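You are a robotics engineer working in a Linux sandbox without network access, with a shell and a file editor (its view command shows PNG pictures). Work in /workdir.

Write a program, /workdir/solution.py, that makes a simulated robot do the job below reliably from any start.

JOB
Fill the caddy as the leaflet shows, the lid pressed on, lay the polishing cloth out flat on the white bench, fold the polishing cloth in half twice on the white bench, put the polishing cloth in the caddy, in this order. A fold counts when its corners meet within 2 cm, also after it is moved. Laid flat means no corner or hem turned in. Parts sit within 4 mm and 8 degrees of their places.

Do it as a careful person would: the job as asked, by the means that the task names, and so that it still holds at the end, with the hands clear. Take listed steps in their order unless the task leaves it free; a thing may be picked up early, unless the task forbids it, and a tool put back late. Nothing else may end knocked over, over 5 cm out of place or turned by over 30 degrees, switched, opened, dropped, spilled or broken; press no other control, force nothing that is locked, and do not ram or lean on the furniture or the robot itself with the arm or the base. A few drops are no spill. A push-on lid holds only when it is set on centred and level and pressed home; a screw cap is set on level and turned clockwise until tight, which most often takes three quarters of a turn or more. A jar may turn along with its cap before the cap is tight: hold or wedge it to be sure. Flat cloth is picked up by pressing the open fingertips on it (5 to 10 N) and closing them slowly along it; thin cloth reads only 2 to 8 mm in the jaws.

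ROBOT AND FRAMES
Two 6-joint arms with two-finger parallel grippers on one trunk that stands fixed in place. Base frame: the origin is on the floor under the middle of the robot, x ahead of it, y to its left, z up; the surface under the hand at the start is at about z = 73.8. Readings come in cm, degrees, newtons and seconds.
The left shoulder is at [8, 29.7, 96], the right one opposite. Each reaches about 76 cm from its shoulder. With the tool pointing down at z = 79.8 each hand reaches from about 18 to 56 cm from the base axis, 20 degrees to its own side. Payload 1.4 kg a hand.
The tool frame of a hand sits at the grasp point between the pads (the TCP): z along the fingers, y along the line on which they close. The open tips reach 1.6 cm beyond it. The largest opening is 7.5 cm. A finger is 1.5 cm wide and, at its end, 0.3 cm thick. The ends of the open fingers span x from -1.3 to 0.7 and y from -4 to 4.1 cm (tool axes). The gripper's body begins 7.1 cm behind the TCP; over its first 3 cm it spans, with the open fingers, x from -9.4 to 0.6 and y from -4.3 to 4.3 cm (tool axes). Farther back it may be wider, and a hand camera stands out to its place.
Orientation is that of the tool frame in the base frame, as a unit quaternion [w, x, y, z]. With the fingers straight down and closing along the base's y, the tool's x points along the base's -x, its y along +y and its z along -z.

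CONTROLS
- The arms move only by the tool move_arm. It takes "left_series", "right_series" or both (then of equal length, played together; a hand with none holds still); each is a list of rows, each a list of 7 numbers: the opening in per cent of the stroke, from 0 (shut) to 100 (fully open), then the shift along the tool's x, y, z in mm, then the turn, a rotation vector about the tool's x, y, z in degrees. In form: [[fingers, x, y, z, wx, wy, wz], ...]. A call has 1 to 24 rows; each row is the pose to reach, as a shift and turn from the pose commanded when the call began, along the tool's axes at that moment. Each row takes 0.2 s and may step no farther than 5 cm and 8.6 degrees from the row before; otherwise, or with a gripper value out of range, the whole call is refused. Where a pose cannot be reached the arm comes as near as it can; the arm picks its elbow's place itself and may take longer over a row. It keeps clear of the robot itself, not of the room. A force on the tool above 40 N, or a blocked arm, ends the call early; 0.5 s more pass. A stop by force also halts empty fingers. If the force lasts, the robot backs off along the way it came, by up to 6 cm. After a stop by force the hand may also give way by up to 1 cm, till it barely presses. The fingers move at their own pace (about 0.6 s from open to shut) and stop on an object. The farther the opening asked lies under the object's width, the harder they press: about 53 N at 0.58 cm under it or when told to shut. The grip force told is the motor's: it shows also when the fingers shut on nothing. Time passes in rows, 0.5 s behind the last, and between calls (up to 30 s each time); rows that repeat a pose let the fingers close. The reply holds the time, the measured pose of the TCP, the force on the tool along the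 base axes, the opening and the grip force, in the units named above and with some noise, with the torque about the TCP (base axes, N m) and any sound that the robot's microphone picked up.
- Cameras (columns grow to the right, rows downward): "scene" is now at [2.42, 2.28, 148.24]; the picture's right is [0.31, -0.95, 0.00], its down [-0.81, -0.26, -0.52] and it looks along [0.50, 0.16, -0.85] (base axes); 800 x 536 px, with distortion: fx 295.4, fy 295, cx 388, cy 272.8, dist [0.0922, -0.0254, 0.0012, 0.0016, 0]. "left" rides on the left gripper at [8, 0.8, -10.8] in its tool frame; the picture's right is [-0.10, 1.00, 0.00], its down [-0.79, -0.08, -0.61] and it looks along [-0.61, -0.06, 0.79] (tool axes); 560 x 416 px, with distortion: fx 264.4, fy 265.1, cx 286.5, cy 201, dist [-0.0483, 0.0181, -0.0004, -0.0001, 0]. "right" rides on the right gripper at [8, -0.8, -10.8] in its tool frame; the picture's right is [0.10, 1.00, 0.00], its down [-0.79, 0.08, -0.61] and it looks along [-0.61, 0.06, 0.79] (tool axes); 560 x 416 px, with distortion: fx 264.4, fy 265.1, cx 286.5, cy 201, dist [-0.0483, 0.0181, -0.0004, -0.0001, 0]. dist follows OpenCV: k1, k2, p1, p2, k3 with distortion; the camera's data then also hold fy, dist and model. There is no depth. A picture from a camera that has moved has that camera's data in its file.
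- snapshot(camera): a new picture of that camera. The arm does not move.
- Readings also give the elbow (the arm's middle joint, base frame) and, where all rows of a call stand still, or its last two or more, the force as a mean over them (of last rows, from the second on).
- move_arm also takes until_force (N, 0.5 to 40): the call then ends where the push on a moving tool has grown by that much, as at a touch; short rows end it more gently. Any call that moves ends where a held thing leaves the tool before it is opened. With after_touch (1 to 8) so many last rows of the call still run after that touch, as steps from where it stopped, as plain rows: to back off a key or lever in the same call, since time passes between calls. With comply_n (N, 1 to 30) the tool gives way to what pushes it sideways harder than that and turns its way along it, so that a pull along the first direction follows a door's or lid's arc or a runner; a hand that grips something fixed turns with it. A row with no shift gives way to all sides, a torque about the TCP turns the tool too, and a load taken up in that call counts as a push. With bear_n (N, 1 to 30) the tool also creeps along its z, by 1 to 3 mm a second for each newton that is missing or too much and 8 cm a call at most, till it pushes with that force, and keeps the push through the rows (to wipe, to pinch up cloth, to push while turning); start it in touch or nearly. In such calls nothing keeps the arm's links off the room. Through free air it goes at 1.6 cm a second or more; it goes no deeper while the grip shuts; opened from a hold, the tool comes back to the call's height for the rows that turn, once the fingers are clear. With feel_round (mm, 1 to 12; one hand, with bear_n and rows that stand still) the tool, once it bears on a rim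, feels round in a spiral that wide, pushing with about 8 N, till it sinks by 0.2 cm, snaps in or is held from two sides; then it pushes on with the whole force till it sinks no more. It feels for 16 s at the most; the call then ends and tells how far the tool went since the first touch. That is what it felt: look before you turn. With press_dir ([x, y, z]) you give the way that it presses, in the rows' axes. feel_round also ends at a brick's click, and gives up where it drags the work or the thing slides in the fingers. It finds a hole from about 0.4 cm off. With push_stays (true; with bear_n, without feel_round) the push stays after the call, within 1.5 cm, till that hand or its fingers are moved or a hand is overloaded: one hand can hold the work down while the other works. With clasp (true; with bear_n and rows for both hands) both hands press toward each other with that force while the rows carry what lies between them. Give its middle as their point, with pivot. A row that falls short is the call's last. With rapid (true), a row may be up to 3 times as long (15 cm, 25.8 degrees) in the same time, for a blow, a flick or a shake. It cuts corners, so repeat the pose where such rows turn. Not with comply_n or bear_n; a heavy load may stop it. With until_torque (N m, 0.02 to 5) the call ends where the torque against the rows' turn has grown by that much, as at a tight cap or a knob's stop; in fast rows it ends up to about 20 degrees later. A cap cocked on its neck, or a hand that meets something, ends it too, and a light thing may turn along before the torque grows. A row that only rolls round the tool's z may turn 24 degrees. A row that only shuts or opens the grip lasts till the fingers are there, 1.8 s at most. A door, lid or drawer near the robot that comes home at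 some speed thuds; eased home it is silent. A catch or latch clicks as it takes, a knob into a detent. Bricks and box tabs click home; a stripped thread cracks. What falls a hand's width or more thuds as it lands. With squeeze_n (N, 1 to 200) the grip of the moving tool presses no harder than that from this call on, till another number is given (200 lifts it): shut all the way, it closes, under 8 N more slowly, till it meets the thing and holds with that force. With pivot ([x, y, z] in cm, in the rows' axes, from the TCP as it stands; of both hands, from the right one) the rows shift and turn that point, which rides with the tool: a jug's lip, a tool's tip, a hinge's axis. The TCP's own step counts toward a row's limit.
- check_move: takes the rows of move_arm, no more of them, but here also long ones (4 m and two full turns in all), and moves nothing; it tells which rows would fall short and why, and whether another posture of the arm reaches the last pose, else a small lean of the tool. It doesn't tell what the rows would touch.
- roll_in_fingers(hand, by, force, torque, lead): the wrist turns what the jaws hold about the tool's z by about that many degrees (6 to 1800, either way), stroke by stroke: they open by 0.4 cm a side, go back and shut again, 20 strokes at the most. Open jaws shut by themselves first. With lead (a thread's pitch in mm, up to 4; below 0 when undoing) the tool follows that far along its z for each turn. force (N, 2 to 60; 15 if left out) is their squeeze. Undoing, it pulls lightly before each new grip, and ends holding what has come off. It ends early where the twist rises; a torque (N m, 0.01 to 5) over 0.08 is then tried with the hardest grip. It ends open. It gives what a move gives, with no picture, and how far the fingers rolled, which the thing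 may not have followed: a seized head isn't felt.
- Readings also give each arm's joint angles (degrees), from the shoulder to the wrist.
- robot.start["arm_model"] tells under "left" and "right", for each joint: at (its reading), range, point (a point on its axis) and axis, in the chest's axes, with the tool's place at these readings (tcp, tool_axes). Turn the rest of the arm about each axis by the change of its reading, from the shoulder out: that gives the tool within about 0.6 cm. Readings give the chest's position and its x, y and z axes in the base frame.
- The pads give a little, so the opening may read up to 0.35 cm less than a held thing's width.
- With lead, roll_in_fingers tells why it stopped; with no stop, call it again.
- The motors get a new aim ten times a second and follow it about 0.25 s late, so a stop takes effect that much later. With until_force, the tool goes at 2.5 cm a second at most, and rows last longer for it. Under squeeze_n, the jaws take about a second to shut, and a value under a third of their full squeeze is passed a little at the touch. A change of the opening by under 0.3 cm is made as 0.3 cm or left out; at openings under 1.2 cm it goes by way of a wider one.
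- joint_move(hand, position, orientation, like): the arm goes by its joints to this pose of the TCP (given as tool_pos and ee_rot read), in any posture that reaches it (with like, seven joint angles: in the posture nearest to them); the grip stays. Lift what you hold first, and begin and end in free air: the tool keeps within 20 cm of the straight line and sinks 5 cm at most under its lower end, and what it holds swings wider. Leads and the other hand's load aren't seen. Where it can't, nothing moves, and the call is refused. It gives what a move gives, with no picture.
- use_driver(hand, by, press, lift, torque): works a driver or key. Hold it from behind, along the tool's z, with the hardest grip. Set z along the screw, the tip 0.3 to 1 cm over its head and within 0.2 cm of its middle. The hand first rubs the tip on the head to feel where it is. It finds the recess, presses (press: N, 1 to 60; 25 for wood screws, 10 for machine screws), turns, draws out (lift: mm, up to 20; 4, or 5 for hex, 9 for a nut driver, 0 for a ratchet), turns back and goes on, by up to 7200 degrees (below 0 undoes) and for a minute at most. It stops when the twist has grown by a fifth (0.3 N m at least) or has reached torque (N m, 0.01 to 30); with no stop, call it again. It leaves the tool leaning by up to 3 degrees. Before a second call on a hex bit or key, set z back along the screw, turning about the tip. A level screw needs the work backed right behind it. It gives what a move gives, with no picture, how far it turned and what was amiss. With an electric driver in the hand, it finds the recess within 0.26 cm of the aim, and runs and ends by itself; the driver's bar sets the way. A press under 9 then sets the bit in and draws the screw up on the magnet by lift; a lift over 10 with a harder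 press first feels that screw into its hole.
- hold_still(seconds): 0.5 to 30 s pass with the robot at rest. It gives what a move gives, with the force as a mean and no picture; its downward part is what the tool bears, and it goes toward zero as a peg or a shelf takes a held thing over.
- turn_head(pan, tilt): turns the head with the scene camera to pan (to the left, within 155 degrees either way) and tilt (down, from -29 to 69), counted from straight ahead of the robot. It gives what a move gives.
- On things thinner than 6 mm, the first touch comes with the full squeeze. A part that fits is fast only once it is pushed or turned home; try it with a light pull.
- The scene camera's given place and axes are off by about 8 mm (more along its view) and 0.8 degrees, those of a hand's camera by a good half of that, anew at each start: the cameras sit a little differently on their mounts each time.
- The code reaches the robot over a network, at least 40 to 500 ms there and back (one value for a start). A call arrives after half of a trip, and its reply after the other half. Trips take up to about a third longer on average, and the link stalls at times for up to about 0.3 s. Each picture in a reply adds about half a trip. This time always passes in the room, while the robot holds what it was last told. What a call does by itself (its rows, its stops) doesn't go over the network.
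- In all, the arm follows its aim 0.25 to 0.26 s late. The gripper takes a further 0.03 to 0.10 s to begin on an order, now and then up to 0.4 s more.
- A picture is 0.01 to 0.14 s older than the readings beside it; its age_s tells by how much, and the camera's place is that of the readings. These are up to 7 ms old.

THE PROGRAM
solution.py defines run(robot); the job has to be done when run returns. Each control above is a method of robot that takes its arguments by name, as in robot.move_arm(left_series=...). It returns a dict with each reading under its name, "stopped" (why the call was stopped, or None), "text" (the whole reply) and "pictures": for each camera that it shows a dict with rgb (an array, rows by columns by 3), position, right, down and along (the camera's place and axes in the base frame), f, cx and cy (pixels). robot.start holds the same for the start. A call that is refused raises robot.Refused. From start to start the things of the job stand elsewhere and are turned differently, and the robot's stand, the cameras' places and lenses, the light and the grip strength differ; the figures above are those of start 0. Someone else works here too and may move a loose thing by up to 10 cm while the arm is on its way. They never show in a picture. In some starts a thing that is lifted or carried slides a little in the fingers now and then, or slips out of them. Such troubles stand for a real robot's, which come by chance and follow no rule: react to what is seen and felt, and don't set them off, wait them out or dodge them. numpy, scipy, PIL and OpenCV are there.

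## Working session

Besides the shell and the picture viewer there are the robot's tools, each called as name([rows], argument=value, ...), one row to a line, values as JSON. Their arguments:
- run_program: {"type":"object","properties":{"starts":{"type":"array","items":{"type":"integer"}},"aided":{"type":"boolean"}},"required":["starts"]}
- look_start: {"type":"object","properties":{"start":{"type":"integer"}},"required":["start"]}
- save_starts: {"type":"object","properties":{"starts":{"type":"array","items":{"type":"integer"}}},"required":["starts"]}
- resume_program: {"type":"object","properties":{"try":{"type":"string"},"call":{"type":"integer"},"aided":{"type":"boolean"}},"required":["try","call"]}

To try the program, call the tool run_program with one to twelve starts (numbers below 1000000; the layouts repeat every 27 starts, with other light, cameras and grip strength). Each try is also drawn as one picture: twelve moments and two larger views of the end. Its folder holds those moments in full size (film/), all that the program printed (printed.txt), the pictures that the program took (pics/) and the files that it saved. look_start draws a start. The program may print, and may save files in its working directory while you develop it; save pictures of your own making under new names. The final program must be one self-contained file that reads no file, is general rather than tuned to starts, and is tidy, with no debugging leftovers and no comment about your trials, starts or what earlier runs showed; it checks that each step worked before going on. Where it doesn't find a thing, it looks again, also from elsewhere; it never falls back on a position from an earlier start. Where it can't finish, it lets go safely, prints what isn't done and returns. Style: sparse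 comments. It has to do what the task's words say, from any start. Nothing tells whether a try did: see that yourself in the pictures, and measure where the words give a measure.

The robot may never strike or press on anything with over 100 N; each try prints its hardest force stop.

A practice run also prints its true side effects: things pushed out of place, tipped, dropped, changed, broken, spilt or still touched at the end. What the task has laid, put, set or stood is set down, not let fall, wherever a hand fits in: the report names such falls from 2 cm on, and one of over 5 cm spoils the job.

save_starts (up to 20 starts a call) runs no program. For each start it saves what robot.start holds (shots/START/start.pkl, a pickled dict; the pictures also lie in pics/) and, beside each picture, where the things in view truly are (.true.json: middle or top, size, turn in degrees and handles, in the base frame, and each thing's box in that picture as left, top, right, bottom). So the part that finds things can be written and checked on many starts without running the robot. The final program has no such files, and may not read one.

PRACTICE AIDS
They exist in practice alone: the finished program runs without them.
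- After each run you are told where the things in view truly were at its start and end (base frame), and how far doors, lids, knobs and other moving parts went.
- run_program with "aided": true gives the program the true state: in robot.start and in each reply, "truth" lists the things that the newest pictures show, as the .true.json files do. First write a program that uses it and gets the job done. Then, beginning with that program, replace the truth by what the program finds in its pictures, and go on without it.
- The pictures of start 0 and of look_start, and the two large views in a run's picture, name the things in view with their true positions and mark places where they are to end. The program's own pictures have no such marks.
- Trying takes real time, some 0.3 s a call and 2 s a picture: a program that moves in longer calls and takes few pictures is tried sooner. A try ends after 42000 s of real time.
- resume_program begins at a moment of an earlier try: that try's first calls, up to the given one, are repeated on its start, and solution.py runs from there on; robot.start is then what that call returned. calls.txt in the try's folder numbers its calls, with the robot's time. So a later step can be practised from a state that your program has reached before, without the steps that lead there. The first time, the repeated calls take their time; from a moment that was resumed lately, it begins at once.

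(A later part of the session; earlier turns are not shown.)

```bash
cd /workdir/dev && cat parts.py
```

```text
# ---------------------------------------------------------------- filling the caddy

PAD = np.array([0.0, 0.0, 0.9])
TIPS_AT = {"tin": 2.85, "lid": 0.22, "brush": 8.3, "flask": 3.5, "cork": 2.95}
LID_SEAT = 3.5
TILTS = (-24, -12, 0, 12, 24, 34, 42, 49)
SURE = {"caddy": 0.7, "tin": 0.55, "lid": 0.62, "brush": 0.52, "flask": 0.52, "cork": 0.68, "stand": 0.68}


class Grasp:
    """The tool's pose in a part's axes, and the part's width there."""

    def __init__(self, name, azimuth, tilt):
        shape, R = SHAPES[name], tool_axes(azimuth, tilt)
        self.azimuth, self.tilt = azimuth, tilt
        self.T = pose(R, np.r_[-(R @ PAD)[:2], TIPS_AT[name] + tip_drop(R)])
        self.width = 2 * (np.abs(R[:2, 1]) @ shape.half[:2] if isinstance(shape, Box) else shape.radius)
        self.opening = min(self.width + 2.0, STROKE)


class Packer(Rig):
    def find_room(self):
        """Draws the arms in, then finds the bench and the leaflet."""
        pan, tilt = self.state["head pan, tilt"]
        for _ in range(4):
            tucked = {hand: np.array([pan + 5 * SIDE[hand], -48, 100, 80, 0, 0]) for hand in HANDS}
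            ways = {}
            for hand in HANDS:
                T = self.tool(hand)
                rise = self.line(hand, shifted(T, UP * max(0, 96 - T[2, 3])), 3, ease=False)
                ways[hand] = [(q, self.grip[hand]) for q in thinned(hand, rise + list(np.linspace(rise[-1], tucked[hand], 60)))]
            if not self.follow(ways):
                break
            self.follow({hand: [(self.q[hand] - [0, 0, 0, 24, 0, 0], self.grip[hand])] for hand in HANDS})
        for hand in HANDS:
            self.sync(hand)
        for turn in (0, -12, 12, 0):
            if turn or "bench" in self.world.slot:
                self.read(self.robot.turn_head(pan=pan + turn, tilt=tilt))
            view = self.look()
            level = 74.0
            self.world.reset("bench", find_bench(view, level) + [level], [1.5, 1.5, 1.5, 1.0])
            if self.observe(view, "bench", 0.6) >= 0.6:
                break
        else:
            raise Trouble("the bench wasn't found")
        self.balance(view)
        score, T = find_leaflet(view, self.bench)
        if score > 0.35:
            self.world.put("leaflet", T)
        self.survey()

    def calibrate(self, hand):
        """Learns where a hand truly is by looking at the things that the head has seen."""
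        self.park([OTHER[hand]])
        things = [self.world.place(name)[:3, 3] for name in self.world.riders(None) if name != "leaflet"]
        middle, count = np.mean(things, 0), 0
        for aside, far in ((0, 32), (-14, 28), (10, 28), (0, 40), (-20, 40)):
            if self.peer(hand, middle + self.bench[:3, 1] * aside, far):
                view = self.look(hand)
                support = self.world.observe_all(view)
                dbg("calibrate", self, hand, support, self.world.joint_error(hand, self.q[hand]))
                if support >= 0.25:
                    count += 1
                    for name in ["bench"] + self.world.riders(None):
                        if name == "bench" or (name != "leaflet" and self.in_sight(view, name) > 0.5):
                            self.observe(view, name, 0.6)
            if count == 2:
                return

    def track(self, view, name):
        """Finds a thing on the bench afresh; forgets it if its place shows empty."""
        world = self.world
        taken = [(other, world.place(other)) for other in world.riders(None)
                 if other == "caddy" != name or {name, other} == {"stand", "cork"}]
        score, T = find_thing(view, name, self.bench, taken)
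        if name in PARTS and name != "lid" and score < 0.74:
            lying = find_thing(view, name, self.bench, taken, True)
            score, T = lying if lying[0] > score + 0.08 else (score, T)
        dbg("track", self, view, name, score, T)
        if score < SURE[name]:
            if name in PARTS and name in world.on and self.in_sight(view, name) > 0.7:
                world.forget(name)
            return False
        upright = T[2, 2] > 0.9
        spin = 0.0 if upright and isinstance(SHAPES[name], Lathe) else 4.0
        same = name in world.on and world.on[name] is None
        if same:
            d = untwist(inv(world.place(name)) @ T)
            period = {"cork": 180, "stand": 90}.get(name, 360)
            same = norm(d[:3]) < 1.5 and abs(wrap(norm(d[3:]), period)) < 12
        if same:
            world.loosen(name, [0.12, 0.12, 0, 0, 0, spin / 6])
        else:
            world.put(name, T if spin else pose(p=T[:3, 3]), [1.0, 1.0, 0, 0, 0, spin])
        if self.observe(view, name) < 0.5 and same:
            world.put(name, T if spin else pose(p=T[:3, 3]), [1.0, 1.0, 0, 0, 0, spin])
            self.observe(view, name)
        return True

    def survey(self, wanted=("caddy",)):
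        """Looks over the bench with the head; for what is missing, from other places too."""
        self.park()
        view = self.look()
        self.scan(view)
        self.heap = heap_points(view, self.bench, ~self.cover(view, "bench"))
        for hand, aside in (("right", -22), ("left", 18), ("right", 0), ("left", 0), ("right", -36)):
            if all(name in self.world.on for name in wanted):
                return
            self.park([OTHER[hand]])
            if self.peer(hand, apply(self.bench, [-16, aside, 0])):
                self.scan(self.look(hand), [name for name in wanted if name not in self.world.on])
        for name in wanted:
            if name not in self.world.on:
                raise Trouble(f"the {name} wasn't found")

    def scan(self, view, names=("caddy",) + PARTS + ("stand",)):
        for name in names:
            if self.world.on.get(name) is None:
                self.track(view, name)

    def peer(self, hand, point, far=30.0):
        """Points a hand's camera at a spot."""
        qs, cost = [], []
        ahead = heading(point - arm_root(hand))
        for tilt in (-30, -15, 0, 15):
            for turn in (-50, -25, 0, 25, 50):
                R = tool_axes(ahead + turn, tilt)
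                q = self.solve(hand, pose(R, point - R @ apply(self.world.mount(hand), [0, -0.25 * far, far])))
                if q is not None:
                    qs.append(q)
                    cost.append(abs(tilt + 15) + 0.4 * abs(turn))
        cost = np.array(cost) + 1e3 * (self.room(hand, qs, STROKE) < 2) if qs else [1e3]
        return np.min(cost) < 1e3 and not self.travel(hand, qs[np.argmin(cost)], STROKE)

    # Planning

    def seat(self, name, turn=0.0):
        """Where a part belongs, turned about its axis."""
        if name == "lid":
            return self.world.place("tin") @ pose(rot_z(turn), UP * LID_SEAT)
        return self.world.place("caddy") @ pose(rot_z(turn), [POCKET[name], POCKET_ROW, CADDY_FLOOR])

    def holds(self, name, T, tilts, taking):
        """How good each (hand, tilt, azimuth) is for taking or leaving the part at T."""
        shape, found = SHAPES[name], {}
        for hand in HANDS:
            trials = {}
            for tilt in tilts:
                for azimuth in range(0, 360, 90 if isinstance(shape, Box) else 10):
                    grasp = Grasp(name, azimuth, tilt)
                    tool = T @ grasp.T
                    if abs(tool[2, 1]) > 0.1 or tool[2, 2] > -0.4:
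                        continue
                    qs = [self.solve(hand, shifted(tool, UP * z)) for z in (-0.5, 4.0)]
                    if qs[0] is not None and qs[1] is not None:
                        gap = round(grasp.opening if taking else grasp.width + 0.7, 1)
                        trials.setdefault(gap, []).append((tilt, azimuth, self.solve(hand, tool, False), qs[1]))
            for gap, entries in trials.items():
                skip = [name, OTHER[hand]] + ["tin"] * (name == "lid" and not taking)
                low, high = (self.room(hand, [e[k] for e in entries], gap, skip=skip) for k in (2, 3))
                for (tilt, azimuth, q, above), room in zip(entries, np.minimum(low, high)):
                    slack = np.min([np.minimum(v - JOINT_MIN, JOINT_MAX - v) for v in (q, above)])
                    if room > 0.25:
                        found[hand, tilt, azimuth] = (-3 * max(0, 1.5 - room) ** 2 - 0.03 * max(0, 10 - slack) ** 2
                                                      - (tilt / 45) ** 2 - (q[4] / 90) ** 2 - (q[5] / 130) ** 2)
        return found

    def transfer(self, name, takes, leaves):
        """The best way to take and leave with one grasp: (score, hand, grasp, turn at the end)."""
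        period = 180 if isinstance(SHAPES[name], Box) else 1
        ends = {}
        for (hand, tilt, azimuth), score in leaves.items():
            key = (hand, tilt, azimuth % period)
            ends[key] = max(ends.get(key, (-np.inf, 0)), (score, azimuth))
        best = (-np.inf,)
        for (hand, tilt, azimuth), score in takes.items():
            end, final = ends.get((hand, tilt, azimuth % period), (-np.inf, 0))
            if score + end > best[0]:
                best = (score + end, hand, Grasp(name, azimuth, tilt), final - azimuth)
        return best

    def free_spots(self, name, count):
        spots = plane_grid(self.bench @ pose(p=[-15, -4, 0]), (13, 28), 2.0).reshape(-1, 3)
        free = np.minimum(*(self.distance(spots + UP * z, [name]) for z in (1, 4)))
        reach = np.max([np.abs(norm(spots[:, :2] - arm_root(hand)[:2]) - 38) for hand in HANDS], 0)
        chosen = []
        for k in np.argsort(0.2 * reach - free):
            if free[k] > SHAPES[name].radius + 1.5 and all(norm(spots[k] - other) > 9 for other in chosen):
                chosen.append(spots[k])
        return chosen[:count]

    def plan(self, name):
        """The next move of a part: (hand, grasp, turn, bench pose or None for its seat)."""
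        T = self.world.place(name)
        tilts = TILTS if T[2, 2] > 0.9 else (-62, -54, -46, 54, 60, 66)
        takes = self.holds(name, T, tilts, True)
        leaves = self.holds(name, self.seat(name), TILTS, False)
        best = self.transfer(name, takes, leaves) + (None,)
        if best[0] < -5:
            for spot in self.free_spots(name, 7):
                for turn in range(0, 180, 30) if isinstance(SHAPES[name], Box) else [0]:
                    relay = pose(rot_z(turn), spot)
                    first = self.transfer(name, takes, self.holds(name, relay, tilts, False))
                    if first[0] - 2 > best[0]:
                        score = first[0] - 2 + max(self.transfer(name, self.holds(name, relay, TILTS, True), leaves)[0], -40)
                        best = max(best, (score, *first[1:], relay), key=lambda option: option[0])
        dbg("plan", self, name, best, len(takes), len(leaves))
        if not np.isfinite(best[0]) or not leaves:
            raise Trouble(f"no hand can bring the {name} to its place")
        return best[1:]

    # Handling

    def sight(self, hand, name):
        """Looks at a loose part from close by. False if it isn't where it was thought to be."""
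        view = self.look(hand)
        before = self.world.place(name)
        self.world.loosen(name, [0.15, 0.15, 0, 0, 0, 1.0 * (isinstance(SHAPES[name], Box) or before[2, 2] < 0.9)])
        for other in self.world.riders(None):
            if other in ("leaflet", name) or self.in_sight(view, other) < 0.6:
                continue
            if norm(self.world.place(other)[:3, 3] - before[:3, 3]) < 14 + SHAPES[other].radius:
                if self.observe(view, other) < 0.35:
                    self.track(view, other)
        if self.observe(view, name) < 0.5 and not self.track(view, name):
            return False
        d = untwist(inv(before) @ self.world.place(name))
        return norm(d[:3]) < 2.5 and norm(d[3:]) < 15

    def pick(self, hand, name, grasp):
        world = self.world

        def goal(over):
            T = world.place(name) @ grasp.T
            T = shifted(T, UP * max(0, world.level + 0.2 + tip_drop(T) - T[2, 3]))
            top = apply(world.place(name), SHAPES[name].corners)[:, 2].max()
            return T if over is None else shifted(T, UP * (top + over + tip_drop(T) - T[2, 3]))

        self.park([OTHER[hand]])
        if self.travel(hand, goal(3.5), grasp.opening) or not self.sight(hand, name):
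            raise Slip(f"the {name} wasn't where it had been seen")
        for _ in range(3):
            if self.glide(hand, goal(1.0)) or not self.sight(hand, name):
                raise Slip(f"the {name} has moved")
            if norm((self.tool(hand) - goal(1.0))[:2, 3]) < 0.45:
                break
        if self.room(hand, [self.solve(hand, goal(None), False)], grasp.opening, skip=[name])[0] < 0:
            raise Slip(f"something stands in the way of the {name}")
        why = self.glide(hand, goal(None), 0.8, free=False)
        for _ in range(2):
            if not why and norm((self.tool(hand) - goal(None))[:3, 3] * [1, 1, 2 if name == "lid" else 1]) > 0.25:
                why = self.glide(hand, goal(None), 0.5, free=False)
        dbg("at", self, hand, "grasp", goal(None))
        if not why:
            self.jaws(hand, 0.0, 3, squeeze_n=200)
        if why or abs(self.gap(hand) - grasp.width + 0.25) > 0.7:
            self.jaws(hand, grasp.opening)
            self.glide(hand, shifted(self.tool(hand), UP * 6))
            raise Slip(f"the {name} wasn't gripped")
        tool = self.tool(hand)
        T = world.place(name)
        middle = apply(inv(tool) @ T, UP * grasp.T[2, 3])
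        boxy = isinstance(SHAPES[name], Box)
        self.doubt[hand][1:4, 0, 0] += 0.15
        world.put(name, shifted(T, -tool[:3, 1] * middle[1]), [0.25, 0.2, 0.15, 1.5, 1.5, 4.0 if boxy else 1.5], hand)
        self.glide(hand, shifted(tool, UP * 1.6), 0.8)
        self.see_held(self.look(hand), name)

    def see_held(self, view, name):
        hand, world = view.hand, self.world
        if self.gap(hand) > 1.0:
            for doubt, need in (([0.04, 0.02, 0.04, 0.2, 0.5, 0.2], 0.52), ([0.5, 0.1, 0.5, 1.5, 8, 1.5], 0.45)):
                world.loosen(name, doubt)
                if self.observe(view, name, need) >= need:
                    return
        raise Slip(f"the {name} has slipped")

    def see_seat(self, view, name):
        world = self.world
        for doubt in ([0.02, 0.02, 0, 0, 0, 0.1], [0.7, 0.7, 0, 0, 0, 3]):
            world.loosen("caddy", doubt)
            if self.observe(view, "caddy", 0.5) >= 0.5:
                if name == "lid":
                    self.observe(view, "tin", 0.6)
                return True
        return False

    def tool_for(self, hand, name, T):
        """The tool's pose that brings the held part to T; a round part keeps the jaws' own turn."""
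        held = inv(self.tool(hand)) @ self.world.place(name)
        return T @ inv(held)

    def align(self, hand, name, turn, height):
        """Holds the part over its seat, by eye."""
        for attempt in range(7):
            why = self.glide(hand, self.tool_for(hand, name, shifted(self.seat(name, turn), UP * height)), 0.7)
            view = self.look(hand)
            self.see_held(view, name)
            if why or not self.see_seat(view, name):
                return False
            miss = untwist(inv(shifted(self.seat(name, turn), UP * height)) @ self.world.place(name))
            dbg("align", self, name, miss)
            if norm(miss[:3]) > 2.5:
                return False
            if norm(miss[:2]) < 0.07 + 0.012 * attempt and abs(miss[2]) < 0.3 and norm(miss[3:]) < 1.5:
                break
        return True

    def bring(self, hand, name, turn, height):
        """Carries the part to just over its seat, also if the caddy has been moved meanwhile."""
        for _ in range(3):
            over = self.tool_for(hand, name, shifted(self.seat(name, turn), UP * (height + 1.8)))
            if norm((self.world.tool(hand, self.solve(hand, over, False)) - over)[:3, 3]) > 1:
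                break
            self.travel(hand, over)
            view = self.look(hand)
            self.see_held(view, name)
            if self.see_seat(view, name) and self.align(hand, name, turn, height):
                return
            self.glide(hand, shifted(self.tool(hand), UP * 4))
            if not any(self.track(self.look(camera), "caddy") for camera in (None, hand)):
                break
        raise Slip(f"the place for the {name} wasn't reached")

    def lower(self, hand, name, T):
        """Lowers the held part toward T. Gives how far above it has stayed."""
        self.glide(hand, self.tool_for(hand, name, T), 0.4, free=False)
        return self.world.place(name)[2, 3] - T[2, 3]

    def enter(self, hand, name, turn):
        """Lowers the part's foot into its pocket. Where it stands on the rim instead, that tells its true height."""
        def sunk(x):
            return CADDY_TOP - (inv(self.world.place("caddy", x)) @ self.world.place(name, x))[2:3, 3]

        for depth in (0.7, 1.0):
            self.lower(hand, name, shifted(self.seat(name, turn), UP * (POCKET_DEPTH - depth)))
            view = self.look(hand)
            self.see_held(view, name)
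            self.see_seat(view, name)
            dbg("align", self, name + " in", untwist(inv(self.seat(name, turn)) @ self.world.place(name)))
            if sunk(self.world.x)[0] > 0.55:
                return True
        self.world.learn(sunk, self.world.keys_of(view) + ["bench", name], [0.15])
        return False

    def insert(self, hand, name, turn):
        for _ in range(6):
            self.bring(hand, name, turn, POCKET_DEPTH + 0.35)
            for push, enough in ((0.15, 0.2), (0.6, 0.3), (1.2, 0.5)) if self.enter(hand, name, turn) else ():
                if self.lower(hand, name, shifted(self.seat(name, turn), -UP * push)) - push < enough:
                    self.release(hand, name, self.seat(name, turn), "caddy")
                    return True
            rise = self.seat(name)[2, 3] + POCKET_DEPTH + 1 - self.world.place(name)[2, 3]
            self.glide(hand, shifted(self.tool(hand), UP * rise))
        raise Slip(f"the {name} didn't go into its pocket")

    def press(self, hand, forces):
        """Pushes straight down, harder and harder, till something snaps home."""
        q = self.q[hand]
        for force in forces:
            order = self.pushing(hand, q, -UP * force)
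            why = self.play({hand: [(between, self.grip[hand]) for between in np.linspace(self.order[hand], order, 4)[1:]]})
            dbg("say", self, hand, f"press {force}")
            if why or self.snapped() or norm((fk(hand, q) - fk(hand, self.q[hand]))[:2, 3]) > 0.8:
                break
        q = self.q[hand]
        self.play({hand: [(self.pushing(hand, q, -UP * share * force), self.grip[hand]) for share in (0.6, 0.25, 0)]})
        self.way[hand] = np.zeros(6)
        return self.snapped()

    def snapped(self):
        return any("snap" in sound or "click" in sound for sound in self.heard)

    def cap(self, hand, turn):
        """Sets the lid on the tin and presses it home, if need be with the shut fingertips."""
        self.bring(hand, "lid", turn, SHAPES["tin"].height - LID_SEAT + 0.3)
        self.heard = []
        self.lower(hand, "lid", shifted(self.seat("lid", turn), UP * 0.2))
        home = self.press(hand, (4, 10, 16, 22, 28))
        self.release(hand, "lid", self.seat("lid", turn), "caddy")
        if not home:
            R = self.tool(hand)[:3, :3]
            tips = FINGER_OUTLINE[2:] * [1, 0, 1] @ R.T
            over = pose(R, apply(self.seat("lid"), UP * SHAPES["lid"].height) - tips[np.argmin(tips[:, 2])])
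            self.jaws(hand, 0.0)
            self.glide(hand, shifted(over, UP * 1.5))
            self.glide(hand, over, 0.5, free=False)
            home = self.press(hand, (8, 16, 24, 32))
            self.glide(hand, shifted(over, UP * 3.5))
            self.jaws(hand, STROKE)
        return home

    def release(self, hand, name, T, on=None):
        boxy = isinstance(SHAPES[name], Box)
        self.jaws(hand, min(self.gap(hand) + 1.0, STROKE), 3)
        self.world.put(name, T, [0.1, 0.1, 0.05, 0.5, 0.5, 2.0 * boxy] if on else [0.4, 0.4, 0, 0, 0, 3.0 * boxy], on)
        self.doubt[hand][1:4, 0, 0] += 0.15
        tool = self.tool(hand)
        top = apply(T, SHAPES[name].corners)[:, 2].max()
        self.glide(hand, shifted(tool, UP * (top + 2.5 + tip_drop(tool) - tool[2, 3])), 1.0)

    def set_down(self, hand, name, T):
        self.travel(hand, self.tool_for(hand, name, shifted(T, UP * 2.0)))
        self.see_held(self.look(hand), name)
        self.lower(hand, name, shifted(T, UP * 0.7))
        for push in np.arange(0.1, 1.6, 0.35):
            if self.lower(hand, name, shifted(T, -UP * push)) > 0.3:
                break
        self.release(hand, name, T)

    def seated(self, hand, name):
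        """Whether the part is seen to sit in its place."""
        for camera in (hand, None):
            view = self.look(camera)
            self.see_seat(view, None)
            self.world.loosen(name, [0.1, 0.1, 0.25, 2, 2, 0])
            if self.observe(view, name, 0.45) >= 0.45:
                miss = inv(self.seat(name)) @ self.world.place(name)
                dbg("align", self, name + " seated", untwist(miss))
                return norm(miss[:3, 3]) < 0.4 and miss[2, 2] > np.cos(np.radians(8))
            self.park()
        self.world.forget(name)
        return False

    def unload(self, hand):
        """After a mishap: puts down what the hand may still hold."""
        for name in self.world.riders(hand):
            if self.gap(hand) > 1.0:
                tool, here = self.tool(hand), self.world.place(name)
                drop = here[2, 3] - apply(here, SHAPES[name].corners)[:, 2].min()
                spots = sorted(self.free_spots(name, 12), key=lambda spot: norm(spot - here[:3, 3]))
                for spot in spots:
                    turn = rot_z(heading(spot - arm_root(hand)) - heading(tool[:3, 3] - arm_root(hand)))
                    T = pose(turn @ here[:3, :3], spot + UP * drop)
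                    q = self.solve(hand, self.tool_for(hand, name, T))
                    if q is not None and self.room(hand, [q], self.gap(hand) + 1)[0] > 0.3:
                        self.travel(hand, self.tool_for(hand, name, shifted(T, UP * 3)))
                        for push in np.arange(-2.0, 1.6, 0.5):
                            if self.lower(hand, name, shifted(T, -UP * push)) > 0.4:
                                break
                        break
                self.release(hand, name, self.world.place(name))
            self.world.forget(name)

    def fit(self, name):
        """Brings one part to its place and sees that it sits there."""
        for _ in range(9):
            if name not in self.world.on:
                self.survey(("caddy", name))
            hand, grasp, turn, relay = self.plan(name)
            try:
                self.pick(hand, name, grasp)
                if relay is not None:
                    self.set_down(hand, name, relay @ pose(rot_z(turn)))
                    continue
                home = self.cap(hand, turn) if name == "lid" else self.insert(hand, name, turn)
                if self.seated(hand, name) and home:
                    return
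            except Slip as slip:
                dbg("slip", self, slip)
                self.unload(hand)
                self.survey(("caddy", name))
        raise Trouble(f"the {name} isn't in its place")
```

```bash
cd /workdir/dev && cat outline.py hands.py
```

```text
# ---------------------------------------------------------------- the cloth's outline

CLOTH_SIDE = 29.7
LEVEL = np.array([1.0, 1.0, 0.0])


def left_of(v):
    return np.cross(UP, v)


class Vertex:
    """A tip of the outline; square tells how much it looks like a free corner of the cloth."""

    def __init__(self, index, point, inward, square):
        self.index, self.point, self.inward, self.square = index, point, inward, square

    def corner(self, other):
        """As one end of a hem that runs to the other vertex."""
        along = unit(other.point - self.point)
        return Corner(self.point, along, left_of(along) * np.sign(left_of(along) @ self.inward))


class Corner:
    """A square corner, with the ways along one of its hems and inward from that hem."""

    def __init__(self, point, along, inward):
        self.point, self.along, self.inward = point, along, inward

    def at(self, along, inward, up=0.0):
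        return self.point + self.along * along + self.inward * inward + UP * up

    def turned(self):
        return Corner(self.point, self.inward, self.along)


class Outline:
    """The cloth's rim in one picture, laid onto a level plane; it runs anticlockwise."""

    CELL, STEP = 0.125, 0.25

    def __init__(self, view, plane, half, bare):
        self.plane, self.half = plane, np.array(half, float)
        grid = plane_grid(plane, half, self.CELL)
        px = view.project(grid)
        self.known = view.shows(px) & (apply(inv(view.T), grid)[..., 2] > 1) & (sample(np.float32(bare), px) > 0.5)
        r, g, b = cv2.split(view.smooth / view.white.astype(np.float32))
        rich = (np.minimum(r, g) - b) / (0.5 * (r + g) + 0.04)
        rough = cloth_mask(view, bare & view.clear)
        full = np.median(rich[rough]) if rough.any() else 1.0
        near = cv2.dilate(np.uint8(rough), np.ones((5, 5), np.uint8))
        self.mask = ndimage.binary_fill_holes((sample(rich * near, px) > 0.42 * full) & self.known)
        self.area = self.mask.sum() * self.CELL ** 2
        self.inside = cv2.distanceTransform(np.uint8(np.pad(self.known, 1)), cv2.DIST_L2, 3)[1:-1, 1:-1] * self.CELL
        rims = cv2.findContours(np.uint8(self.mask), cv2.RETR_EXTERNAL, cv2.CHAIN_APPROX_NONE)[0]
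        self.rims = [self.trace(rim) for rim in sorted(rims, key=cv2.contourArea, reverse=True) if len(rim) > 50]
        self.points, self.seen = self.rims[0] if self.rims else (np.zeros((0, 3)), np.zeros(0, bool))

    def trace(self, rim):
        cells = rim[::-1 if cv2.contourArea(rim, True) > 0 else 1, 0, ::-1].astype(float)
        cells = ndimage.gaussian_filter1d(cells, 1.2, axis=0, mode="wrap")
        run = np.r_[0, np.cumsum(norm(np.diff(cells, axis=0)))] * self.CELL
        cells = np.column_stack([np.interp(np.arange(0, run[-1], self.STEP), run, c) for c in cells.T])
        return self.place(cells), sample(self.inside, cells[:, ::-1]) > 0.4

    def place(self, cells):
        return apply(self.plane, np.c_[cells * self.CELL - self.half, np.zeros(len(cells))])

    def share(self, points):
        """How many of these points show, and how many of those show cloth, as shares."""
        px = ((apply(inv(self.plane), points)[:, :2] + self.half) / self.CELL)[:, ::-1]
        known = sample(self.inside, px) > 0.2
        return known.mean(), (sample(np.float32(self.mask), px) * known).sum() / max(known.sum(), 1)

    def stretch(self, index, first, last):
        return self.points[(index + np.arange(round(first / self.STEP), round(last / self.STEP) + 1)) % len(self.points)]

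    def vertices(self):
        P, found = self.points, []
        legs = [unit(np.roll(P, -k * 10, 0) - P) for k in (1, -1)]
        bend = np.degrees(np.arctan2(np.cross(legs[0], legs[1])[:, 2], (legs[0] * legs[1]).sum(1))) % 360
        for i in np.flatnonzero((bend == ndimage.minimum_filter1d(bend, 17, mode="wrap")) & (bend < 145) & self.seen):
            ahead, behind = self.stretch(i, 0.75, 6), self.stretch(i, -6, -0.75)[::-1]
            ways = [unit(leg[-1] - leg[0]) for leg in (ahead, behind)]
            crooked = max(np.abs((leg - leg[0]) @ left_of(way)).max() for leg, way in zip((ahead, behind), ways))
            angle = np.degrees(np.arccos(ways[0] @ ways[1]))
            flaws = ((angle - 90) / 16) ** 2 + ((bend[i] - 94) / 18) ** 2 + (crooked / 0.4) ** 2
            found.append(Vertex(i, P[i], unit(legs[0][i] + legs[1][i]), 1 / (1 + flaws)))
        return found

    def bulge(self, a, b):
        """How far the rim strays from the straight line between two vertices."""
        count = len(self.points)
        between = self.points[(a.index + np.linspace(0, wrap(b.index - a.index, count), 40).astype(int)) % count]
        return np.abs((between - a.point) @ left_of(unit(b.point - a.point))).max()

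    def quad(self):
        """The corners, anticlockwise, of the four straight sides that fit the rim best."""
        P, normals, offsets = self.points, [], []
        way = unit(np.roll(P, -8, 0) - np.roll(P, 8, 0))
        yaw = np.degrees(np.angle(np.exp(4j * np.arctan2(way[:, 1], way[:, 0])).sum())) / 4
        for along in map(toward, yaw + np.arange(0, 360, 90)):
            x, y = (P[way @ along >= min(0.8, np.sort(way @ along)[-3])] @ axis for axis in (along, left_of(along)))
            slope, offset = 0.0, np.median(y)
            for scale in (1.0, 0.5, 0.3):
                slope, offset = np.polyfit(x, y, 1, w=1 / np.hypot(scale, y - slope * x - offset))
            normals.append((left_of(along) - slope * along)[:2])
            offsets.append(offset)
        return np.array([np.r_[np.linalg.pinv([normals[k - 1], normals[k]]) @ [offsets[k - 1], offsets[k]], P[0, 2]] for k in range(4)])

    def hems(self):
        """Each side's two corners, anticlockwise."""
        quad = self.quad()
        return [(Corner(a, unit(b - a), left_of(unit(b - a))), Corner(b, unit(a - b), left_of(unit(b - a))))
                for a, b in zip(quad, np.roll(quad, -1, 0))]

    def hem(self, side):
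        return min(self.hems(), key=lambda ends: ends[0].inward @ side)

    def flaw(self, sides):
        """Over 1 if this isn't the flat cloth, halved once toward each of the sides."""
        hems = self.hems()
        wrong = [norm(a.point - b.point) - CLOTH_SIDE / (1 + any(abs(a.along @ side) > 0.7 for side in sides)) for a, b in hems]
        lack = spatial.distance.cdist([a.point for a, _ in hems], self.points).min(1).max()
        stray = np.abs(np.min([(self.points - a.point) @ a.inward for a, _ in hems], 0)).max()
        dbg("flaw", self, wrong, lack, stray)
        return max(np.abs(wrong).max() / 1.3, lack / 1.4, stray / 1.3)

    def tip(self, point, inward, within=3.5):
        """The outermost seen point of the rim near this one, or None."""
        best = None
        for P, seen in self.rims:
            depth = (P - point) @ inward
            peak = depth == ndimage.minimum_filter1d(depth, 17, mode="wrap")
            for p in P[peak & ndimage.minimum_filter1d(seen, 3, mode="wrap") & (norm((P - point) * LEVEL) < within)]:
                best = p if best is None or norm(p - point) < norm(best - point) else best
        return best

    def corner(self, near, width=None):
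        """Finds a square corner again by its hem and the edges that show at the hem's ends; or gives None."""
        if not self.rims:
            return None
        P = np.vstack([P[seen] for P, seen in self.rims])
        N = np.vstack([left_of(unit(np.roll(P, -3, 0) - np.roll(P, 3, 0)))[seen] for P, seen in self.rims])
        for band in (6.0, 3.5, 2.0, 1.0, 0.6, 0.5):
            edges = [near, near.turned()] + ([Corner(near.at(width, 0), near.inward, -near.along)] if width else [])
            rows, misses = [np.diag([0.05, 0.05, 6.0])], [np.zeros(3)]
            for edge in edges:
                run, off = np.array([edge.along, edge.inward]) @ (P - edge.point).T
                on = (np.abs(off) < band) & (N @ edge.inward > 0.9) & (run > 1 - band)
                on &= run < (9 if not width else width if edge is near else 5)
                on &= on.sum() >= 5
                if edge is near and not on.any():
                    return None
                weight = 1 / np.hypot(1, run[on] / 4) / np.hypot(1, 3 * off[on] / band) / (1 if edge.point is near.point else 2)
                turn = left_of(P[on] - near.point) @ edge.inward
                rows.append(np.c_[np.tile(edge.inward[:2], (on.sum(), 1)), turn] * weight[:, None])
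                misses.append(off[on] * weight)
            dx, dy, turn = np.linalg.lstsq(np.vstack(rows), np.concatenate(misses), rcond=None)[0]
            near = Corner(near.point + [dx, dy, 0], *np.array([near.along, near.inward]) @ rot_z(np.degrees(turn)).T)
        return near


# ---------------------------------------------------------------- pinching and carrying cloth

PINCH_TILTS = (0, 12, -12, 24, 35, -24, 46, -35)
LEAST_GAP = 0.07
BANK = 50


def lowest_tip(R):
    """From the TCP to where the shut fingers would touch the bench."""
    tips = FINGER_OUTLINE[2:5] * [1, 0, 1] @ R.T
    weight = np.exp((tips[:, 2].min() - tips[:, 2]) / 0.25)
    return np.r_[(weight @ tips / weight.sum())[:2], tips[:, 2].min()]


def stance_at(point, azimuth, tilt=0.0, bank=0.0):
    return np.r_[point, azimuth, tilt, bank]


def moved(stance, shift):
    return np.r_[stance[:3] + shift, stance[3:]]


def gone_along(stance, corner, found):
    """The stance, gone along with a corner to where that was found."""
    offset = stance[:3] - corner.point
    return moved(stance, (found.at(offset @ corner.along, offset @ corner.inward) - stance[:3]) * LEVEL)


def drawn_back(stance):
    """From where the hand's camera has the spot in view."""
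    return moved(stance, (UP - toward(stance[3]) * np.tan(np.radians(max(stance[4], 0)))) * 5.5)


def withdrawn(stance, outward):
    return moved(stance, outward * 3.8 + UP * 2.0) * [1, 1, 1, 1, 1, 0.7]


class Pincher(Packer):
    """Works with stances: the fingertips' place, then the tool's azimuth, tilt and bank."""

    def reach(self, hand, stance):
        """Joint readings for a stance, and how far the fingers have to lean outward to get there."""
        ahead = heading(stance[:3] - arm_root(hand))
        axes = rot_z(np.clip(stance[3] - ahead, -118, 118)) @ rot_x(stance[5]) @ tool_axes(0, stance[4])

        def leaning(lean):
            R = rot_z(ahead) @ rot_y(-lean) @ axes
            T = pose(R, stance[:3] - lowest_tip(R))
            q = self.solve(hand, T, False)
            slack = np.minimum(q - JOINT_MIN - [0, 0, 12, 0, 0, 0], JOINT_MAX - q)[1:5].min()
            return q, 0.0 if slack > 2.5 else 0.01 + norm((self.world.tool(hand, q) - T)[:3, 3])

        misses = {}
        for lean in range(0, 100, 8):
            q, misses[lean] = leaning(lean)
            if not misses[lean]:
                for less in (4, 2, 1) if lean else ():
                    nearer, miss = leaning(lean - less)
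                    q, lean = (q, lean) if miss else (nearer, lean - less)
                return q, lean
        lean = min(misses, key=misses.get)
        return leaning(lean)[0], lean if misses[lean] < 0.1 else np.inf

    def tips(self, hand):
        tool = self.tool(hand)
        return tool[:3, 3] + lowest_tip(tool[:3, :3])

    def strain(self, hand, way, pinching):
        """How awkward it is for one arm to pass through these stances, and its joint readings on the way."""
        qs, cost = [], 0.0
        for stance in [*way, withdrawn(way[-1], -np.sign(way[-1, 5]) * left_of(toward(way[-1, 3])))]:
            q, lean = self.reach(hand, stance)
            low = stance[2] < self.world.level + 2.5
            twisted = max(abs(stance[3] - heading(stance[:3] - arm_root(hand))), abs(q[5]) + 2, 100) - 100
            if np.isinf(lean) or (low and twisted > 17) or (pinching and not qs and lean > 3):
                return np.inf, None
            qs.append(q)
            cost += (lean / (35 if low else 200)) ** 2 + (twisted / (25 if low else 60)) ** 2
        room = self.room(hand, qs, 1.5 if way[-1, 5] else 4.0, skip=[OTHER[hand], "cloth"]).min()
        return cost + 6 * max(0, 1 - room) if room > 0.2 else np.inf, qs

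    def choose(self, ways, leeway, pinching=True, flip=0.0):
        """Turns each hand within the leeway, and tilts it, so that its way can be gone. Gives (cost, ways)."""
        found = {}
        for hand, way in ways.items():
            way, found[hand] = np.array(way), []
            roll = way[0, 3] - heading(way[0, :3] - arm_root(hand))
            trials = [(2 * (off / leeway) ** 2 + ((tilt - way[0, 4]) / 45) ** 2 + flip * turn / 180 + 8 * (1 - bank / BANK) ** 1.5,
                       off, turn, tilt, bank)
                      for off in np.linspace(-leeway, leeway, 9 if leeway > 30 else 5) for turn in (0, 180)[:1 + pinching]
                      for tilt in PINCH_TILTS for bank in (BANK, 40, 30, 15)[:4 if way[-1, 5] else 1]]
            for cost, off, turn, tilt, bank in sorted(trials):
                azimuths = way[:, 3] + (wrap(roll + off + turn) - roll if pinching else off)
                trial = np.c_[way[:, :3], azimuths, [tilt] * len(way), np.clip(way[:, 5], -bank, bank) * (-1 if turn else 1)]
                strain, qs = self.strain(hand, trial, pinching)
                if strain < np.inf:
                    found[hand].append((cost + strain, {hand: trial}, [arm_balls(hand, q) for q in qs]))
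                if len(found[hand]) >= 16 * len(ways):
                    break
            if not found[hand]:
                return np.inf, None
        if len(ways) == 1:
            return min(found[hand], key=lambda option: option[0])[:2]
        best = (np.inf, None)
        for a, b in sorted(itertools.product(*found.values()), key=lambda pair: pair[0][0] + pair[1][0]):
            if a[0] + b[0] < best[0]:
                between = min(map(apart, a[2], b[2]))
                cost = a[0] + b[0] + 0.3 * max(0, 8 - between) ** 2
                if between > 5.6 and cost < best[0]:
                    best = (cost, {**a[1], **b[1]})
        return best

    def carry(self, ways, step=2.0, free=False):
        """Takes the hands together through their stances."""
        rows = {hand: [] for hand in ways}
        for goals in zip(*ways.values()):
            changes = np.array([goal - self.stance[hand] for hand, goal in zip(ways, goals)])
            count = int(max(norm(changes[:, :3]).max() / step, np.abs(changes[:, 3:]).max() / 6)) + 1
            for hand, goal in zip(ways, goals):
                between = np.linspace(self.stance[hand], goal, count + 1)[1:]
                rows[hand] += [(self.reach(hand, stance)[0], self.grip[hand]) for stance in between]
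                self.stance[hand] = goal
        for _ in range(3):
            why = self.follow(rows, free)
            if not why or "left the tool" not in why:
                break
            done = np.argmin(sum(norm(np.array([q for q, _ in rows[hand]]) - self.q[hand]) for hand in ways))
            rows = {hand: series[done:] for hand, series in rows.items()}
        return why

    def hover(self, hand, stance, opening):
        self.stance[hand] = drawn_back(stance)
        if self.travel(hand, self.reach(hand, self.stance[hand])[0], opening):
            raise Slip(f"the {hand} hand didn't get to the cloth")

    def touch(self, hand, stance, force):
        """Sets the fingertips down and presses on."""
        self.carry({hand: [moved(stance, UP * 3), moved(stance, UP * 1.4)]}, 1.2, free=True)
        dbg("touch", self, hand, self.tips(hand) - self.stance[hand][:3])
        if norm((self.tips(hand) - stance[:3]) * LEVEL) > 0.2:
            self.carry({hand: [moved(stance, UP * 1.1)]}, free=True)
        self.carry({hand: [stance]}, 0.5)
        for _ in range(3):
            q = self.reach(hand, stance)[0]
            self.play({hand: [(self.pushing(hand, q, -UP * force), self.grip[hand])] * 2})
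            sunk = stance[2] - self.tips(hand)[2]
            if sunk < 0.2:
                break
            stance = moved(stance, -UP * sunk)
        dbg("touch", self, hand, self.tips(hand) - self.stance[hand][:3])

    def pinch(self, hand, stance, inward, grip):
        """Closes the jaws part way on the bench, so that the cloth's edge rides up the outer finger, and shuts them in the air."""
        self.touch(hand, stance, grip.force)
        self.play({hand: [(self.order[hand], gap) for gap in np.linspace(self.grip[hand], grip.half, 6)[1:]]}, squeeze_n=7)
        dbg("half", self, hand)
        self.carry({hand: [moved(stance, (UP + inward * 0.75) * grip.lift)]}, 1.0)
        self.jaws(hand, 0.0)
        self.carry({hand: [moved(stance, UP * 2 + inward * 1.5)]}, 1.0)
        dbg("pinch", self, hand, self.gap(hand), stance[3:])

    def has_cloth(self, hand):
        return self.grip[hand] == 0 and self.gap(hand) > LEAST_GAP

    def let_go(self, hands, outward):
        """Opens the jaws wide and draws them off the cloth's edge."""
        self.play({hand: [(self.order[hand], 4.0)] * 2 for hand in hands})
        ends = {hand: withdrawn(self.stance[hand], outward) for hand in hands}
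        self.carry({hand: [end, np.r_[moved(end, UP * 5 - outward * 2)[:5], 0]] for hand, end in ends.items()}, 1.0)

    def make_way(self, hand, way):
        self.park([OTHER[hand]], passing=[self.reach(hand, stance)[0] for stance in way])
```

```bash
cd /workdir/dev && sed -n 1,250p cloth.py
```

```text
# ---------------------------------------------------------------- laying out and folding

HANG = {1: 46.0, 2: 37.0}
Grip = namedtuple("Grip", "aside bite bank force half lift thick short low")
TIP = Grip(aside=1.0, bite=2.9, bank=0, force=5, half=1.1, lift=0.6, thick=9, short=1.5, low=1.4)
SINGLE = Grip(aside=3.0, bite=3.2, bank=4, force=6.5, half=1.5, lift=0.5, thick=0.55, short=1.5, low=1.9)
DOUBLE = Grip(aside=5.0, bite=3.3, bank=6, force=7, half=1.8, lift=0.9, thick=0.7, short=1.6, low=2.2)
FOURFOLD = Grip(aside=4.0, bite=3.9, bank=8, force=8, half=1.9, lift=1.0, thick=1.0, short=1.8, low=2.0)
RIDGE = Grip(aside=2.0, bite=5.9, bank=0, force=7, half=2.0, lift=0.5, thick=9, short=0, low=1.5)
MARGIN = 1.1
FOLDED = CLOTH_SIDE / 2
DOUBLING = ((-18, 14), (2, RIDGE.low), (4, RIDGE.low))
ARC = ((16, 8, 0), (10.5, 7.7, 0), (5.5, 5, 0.6), (1.8, 1.7, 1), (0, 0, 1))
OVER_RIM = ((24, 20, 0), (22, 15, 0), (12, 10.5, 0.3)) + ARC[2:]


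def inward_turn(corners):
    """On which side of two held corners the cloth lay, seen from behind the hands: ahead (0) or behind (180)."""
    return 0 if left_of(corners["left"].along) @ corners["left"].inward > 0 else 180


class Folder(Pincher):
    def __init__(self, robot):
        super().__init__(robot)
        self.stance, self.released, self.sides, self.stale = {}, [], [], 0
        self.creased = np.zeros(3)

    # Seeing

    def see_cloth(self):
        """The cloth's outline on the bench, from the head."""
        zone = self.bench @ pose(p=[-12, 0, 0.1])
        self.park(watch=plane_grid(zone @ pose(p=[0, 16, 0]), (22, 30), 4).reshape(-1, 3))
        pan, tilt = self.state["head pan, tilt"]
        for turn in (0, 15, -15):
            if turn:
                self.read(self.robot.turn_head(pan=pan + turn, tilt=tilt))
            view = self.look()
            for name in ("caddy", "stand"):
                if name not in self.world.on or self.observe(view, name, 0.6) < 0.35:
                    self.track(view, name)
            bare = ~view.hull(apply(inv(view.T) @ self.world.place("caddy"), SHAPES["caddy"].corners), 2)
            outline = Outline(view, zone, (27, 49), bare)
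            if outline.area > 30:
                self.heap = heap_points(view, self.bench, bare)
                return outline
        raise Trouble("the cloth wasn't found")

    def close_look(self, hand, point):
        view = self.look(hand)
        for name in ("caddy", "stand"):
            if name in self.world.on and self.in_sight(view, name) > 0.7:
                self.observe(view, name, 0.65)
        outline = Outline(view, pose(self.bench[:3, :3], self.grounded(point) + UP * 0.15), (20, 20), ~self.cover(view, "bench"))
        dbg("close", self, view, outline)
        return outline

    def grounded(self, point):
        return np.r_[point[:2], self.world.level]

    def crowding(self, points):
        """How badly cloth at these points would lie."""
        inside = apply(inv(self.bench), points)[:, 0].min() + BENCH_HALF[0]
        return (max(0, 4.5 - self.distance(points + UP, ["cloth"]).min()) / 1.5) ** 2 + max(0, 2.5 - inside) ** 2

    def find_site(self):
        """Where to lay the cloth so that each hand reaches two corners; x is the way from the robot."""
        def cost(T):
            total = self.crowding(apply(T, square)) + (heading(T[:3, 0]) / 70) ** 2
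            for hand in HANDS:
                corners = apply(T, np.array([[-1, SIDE[hand], 0], [1, SIDE[hand], 0]]) * 13.5)
                far = norm((corners - arm_root(hand)) * LEVEL)
                wall = BENCH_HALF[1] - apply(inv(self.bench), corners)[:, 1]
                total += (np.maximum([(far - 50) / 9, (far - 66) / 1.5, (28 - far) / 4, (16 - wall) / 5], 0) ** 2).sum()
            return total

        square = plane_grid(pose(), [CLOTH_SIDE / 2] * 2, CLOTH_SIDE / 10).reshape(-1, 3)
        spots = plane_grid(pose(p=[-13, 19, 0]), (6, 12), 1.5).reshape(-1, 3)
        return min((self.bench @ pose(rot_z(turn), spot) for spot in spots for turn in range(-30, 111, 10)), key=cost)

    # Laying out

    def take(self, hand, stance, find, inward, grip):
        """Pinches the cloth where a close look shows it to be. Gives the stance used."""
        self.hover(hand, stance, grip.bite + MARGIN)
        deeper = 0.0
        for _ in range(3):
            found = find(self.close_look(hand, stance[:3]))
            if found is None:
                raise Slip("the cloth wasn't where it had been seen")
            self.pinch(hand, moved(found, inward * deeper), inward, grip)
            if not self.has_cloth(hand):
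                grip = grip._replace(force=grip.force + 2, half=0.7 * grip.half, lift=0.5 * grip.lift)
                deeper += 0.6
            elif self.gap(hand) < grip.thick:
                for either in HANDS:
                    self.sync(either)
                return found
            self.carry({hand: [moved(found, UP * 0.8)]}, 1.0)
            self.jaws(hand, grip.bite + MARGIN)
            self.carry({hand: [drawn_back(found)]})
            self.sync(hand)
        raise Slip("the cloth wasn't gripped")

    def take_tip(self, hand, stance, tip):
        def find(outline):
            point = outline.tip(tip.point, tip.inward)
            if point is not None:
                return moved(stance, (point - tip.point) * LEVEL)
            return stance if outline.share(stance[:3] + BALL)[1] > 0.3 else None

        stance = np.r_[stance[:5], SINGLE.bank * left_of(toward(stance[3])) @ tip.inward]
        self.take(hand, stance, find, tip.inward, TIP)

    def take_hem(self, hand, stance, corner, grip=SINGLE, width=None):
        def find(outline):
            found = outline.corner(corner, width)
            dbg("corner", self, outline, corner, found)
            return found and gone_along(stance, corner, found)

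        return self.take(hand, stance, find, corner.inward, grip)

    def tip_stances(self, tips):
        """For pinching tips of the cloth. Two hands close across the line between them."""
        between, stances = np.mean([tip.point for tip in tips.values()], 0), {}
        for hand, tip in tips.items():
            along = unit(between - tip.point) if len(tips) == 2 else tip.inward
            bite = tip.inward * 0.8 + along * 0.9 if tip.square > 0.3 and len(tips) == 2 else tip.inward * 1.7
            stances[hand] = stance_at(self.grounded(tip.point + bite), heading(along))
        return stances

    def hem_stance(self, corner, grip=SINGLE):
        """For pinching across a hem; banked, so that the outer finger gets under it."""
        point = self.grounded(corner.at(grip.aside, (grip.bite - MARGIN) / 2))
        return stance_at(point, heading(corner.along), bank=grip.bank * left_of(corner.along) @ corner.inward)

    def lift_ways(self, starts, middle):
        """Ways from these stances up to over the site, and down again there."""
        between = np.mean([start[:3] for start in starts.values()], 0)
        turn = wrap(heading(self.site[:3, 1]) - heading(starts["left"][:3] - between)) if len(starts) == 2 else 0.0
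        stages = ((between, 0, 0), (0.5 * (between + middle), 20, 0.3),
                  (self.site[:3, 3], HANG[len(starts)], 1), (self.site[:3, 3], 1, 1))
        return {hand: [stance_at(self.grounded(at) + UP * height + rot_z(share * turn) @ (start[:3] - between), start[3] + share * turn)
                       for at, height, share in stages] for hand, start in starts.items()}

    def hem_ways(self, corners, middle):
        return self.choose(self.lift_ways({hand: self.hem_stance(corners[hand]) for hand in HANDS}, middle), 24, flip=0.5)

    def best_hold(self, outline, luck):
        """What to lift the cloth by: best of all two free corners with a straight hem between them, else tips."""
        tips = [tip for tip in outline.vertices() if apply(inv(self.bench), tip.point + tip.inward * 1.9)[0] > 0.5 - BENCH_HALF[0]]
        worth, middle = {}, outline.points.mean(0)
        for tip in tips:
            before = [square for point, square in self.released if norm((point - tip.point) * LEVEL) < 7]
            tip.square = max([tip.square] + [0.6 * square for square in before])
            worth[tip] = min(tip.square, 0.6) - (0.3 + 0.4 * self.stale) * bool(before) + luck()
        holds = [(worth[tip] - 0.6, {hand: tip}) for tip in tips for hand in HANDS]
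        for a, b in itertools.permutations(tips, 2):
            span, bulge = norm(a.point - b.point) / CLOTH_SIDE, outline.bulge(a, b)
            hem = min(span, 1) * (0.5 + min(max(a.square, b.square), 0.6)) / (1 + (bulge / 1.5) ** 2)
            if span > 0.4:
                holds.append((worth[a] + worth[b] + (hem if span < 1.07 else -1.0), {"left": a, "right": b}))
            if 0.9 < span < 1.07 and bulge < 1.5 and min(a.square, b.square) > 0.14 and outline.area > 0.7 * CLOTH_SIDE ** 2:
                holds.append((holds[-1][0] + 0.5, {"left": a.corner(b), "right": b.corner(a)}))
        best = (-np.inf, None, None)
        for value, hold in sorted(holds, key=lambda entry: -entry[0]):
            if value > best[0]:
                if isinstance(hold.get("left"), Corner):
                    cost, ways = self.hem_ways(hold, middle)
                else:
                    cost, ways = self.choose(self.lift_ways(self.tip_stances(hold), middle), 80, flip=0.5)
                dbg("hold", self, value, cost, hold)
                if value - 0.25 * cost > best[0]:
                    best = (value - 0.25 * cost, hold, ways)
        if best[1] is None:
            raise Trouble("no hand reaches the cloth")
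        return best[1:]

    def span(self):
        return norm(self.stance["left"][:3] - self.stance["right"][:3])

    def stretch(self):
        """Moves the hands apart till the cloth holds them back."""
        def spans():
            return self.span(), norm(self.tips("left") - self.tips("right"))

        def widen(by):
            self.carry({hand: [moved(self.stance[hand], self.site[:3, 1] * SIDE[hand] * by / 2)] for hand in HANDS})

        asked, got = spans()
        while asked - got < 1.7 and got < 41 and all(map(self.has_cloth, HANDS)):
            widen(1.6)
            asked, got = spans()
        dbg("stretch", self, asked, got)
        widen(got + 0.7 - asked)

    def plan_trail(self, turns, runs, half, grip, ending):
        """The best way to lower the hanging cloth while drawing it along, so that it trails out flat.

        Gives the ways, which go on as the ending says, and the corner that will lie behind each hand."""
        hands = [hand for hand in HANDS if self.has_cloth(hand)]
        across, trials = self.site[:3, 1], []
        drop = HANG[len(hands)] - 10
        for turn, aside, run, drag in itertools.product(turns, (0, 3, -3, 6, -6), runs, (12, 8, 4)):
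            way = rot_z(turn) @ self.site[:3, 0]
            middle = self.site[:3, 3] + way * run + across * aside
            strip = plane_grid(pose(rot_z(heading(way)), middle), half, 1)
            cost = self.crowding(strip.reshape(-1, 3)) + max(0, 2 - self.distance(strip[0] - way * drag + UP, ["cloth"]).min())
            cost += (aside / 4) ** 2 + (3 * run / np.ptp(runs)) ** 2 - 2 * abs(way @ across) - drag / 2
            trials.append((cost, way, middle - way * half[0], drag))
        best = (np.inf,)
        for cost, way, hem, drag in sorted(trials, key=lambda trial: trial[0]):
            if cost + 3 < best[0]:
                ways, corners = {}, {}
                for hand in hands:
                    out = across * SIDE[hand] * (len(hands) - 1)
                    corners[hand] = Corner(hem + out * half[1], -out, way)
                    azimuth, tilt = self.stance[hand][3:5]
                    azimuth += wrap(heading(way) + 90 - azimuth, 180)
                    ways[hand] = [stance_at(corners[hand].at(grip.aside, x, drop + z), azimuth, tilt) for x, z in ((-drag, 2), (4, -2.7))]
                    ways[hand] += ending(corners[hand], azimuth)
                strain, ways = self.choose(ways, 24 if grip.bank else 80, pinching=False)
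                best = min(best, (cost + strain, ways, corners), key=lambda plan: plan[0])
        if np.isinf(best[0]):
            raise Slip("there is no way to lay the cloth")
        dbg("lay", self, *best[:2])
        return best[1:]

    def settle(self, ways):
        """Goes to the start of the ways and lets the hanging cloth swing out."""
        self.carry({hand: way[:1] for hand, way in ways.items()}, 1.2, free=True)
        self.read(self.robot.hold_still(seconds=2.5))

    def onto(self, corner, grip, azimuth, course):
        """The way on which a held hem comes down onto a corner, with the fingers pointing ever more toward the cloth."""
        bank = BANK * np.sign(left_of(toward(azimuth)) @ corner.inward * grip.bank)
        return [stance_at(corner.at(grip.aside, grip.short + back, grip.low + z), azimuth, bank=bank * share) for back, z, share in course]

    def lay(self, hands, turns, grip):
        def ending(corner, azimuth):
            return self.onto(Corner(corner.at(0, length), corner.along, -corner.inward), grip, azimuth, ((6, 3.5, 0.7), (0, 0, 1)))

        length = HANG[len(hands)] - 7
        width = self.span() + 2 * grip.aside if len(hands) == 2 else 12.0
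        ways, corners = self.plan_trail(turns, range(-6, 9, 3), (length / 2, width / 2), grip, ending)
        self.settle(ways)
        self.carry({hand: way[1:] for hand, way in ways.items()})
        self.creased = corners[hands[0]].inward
```

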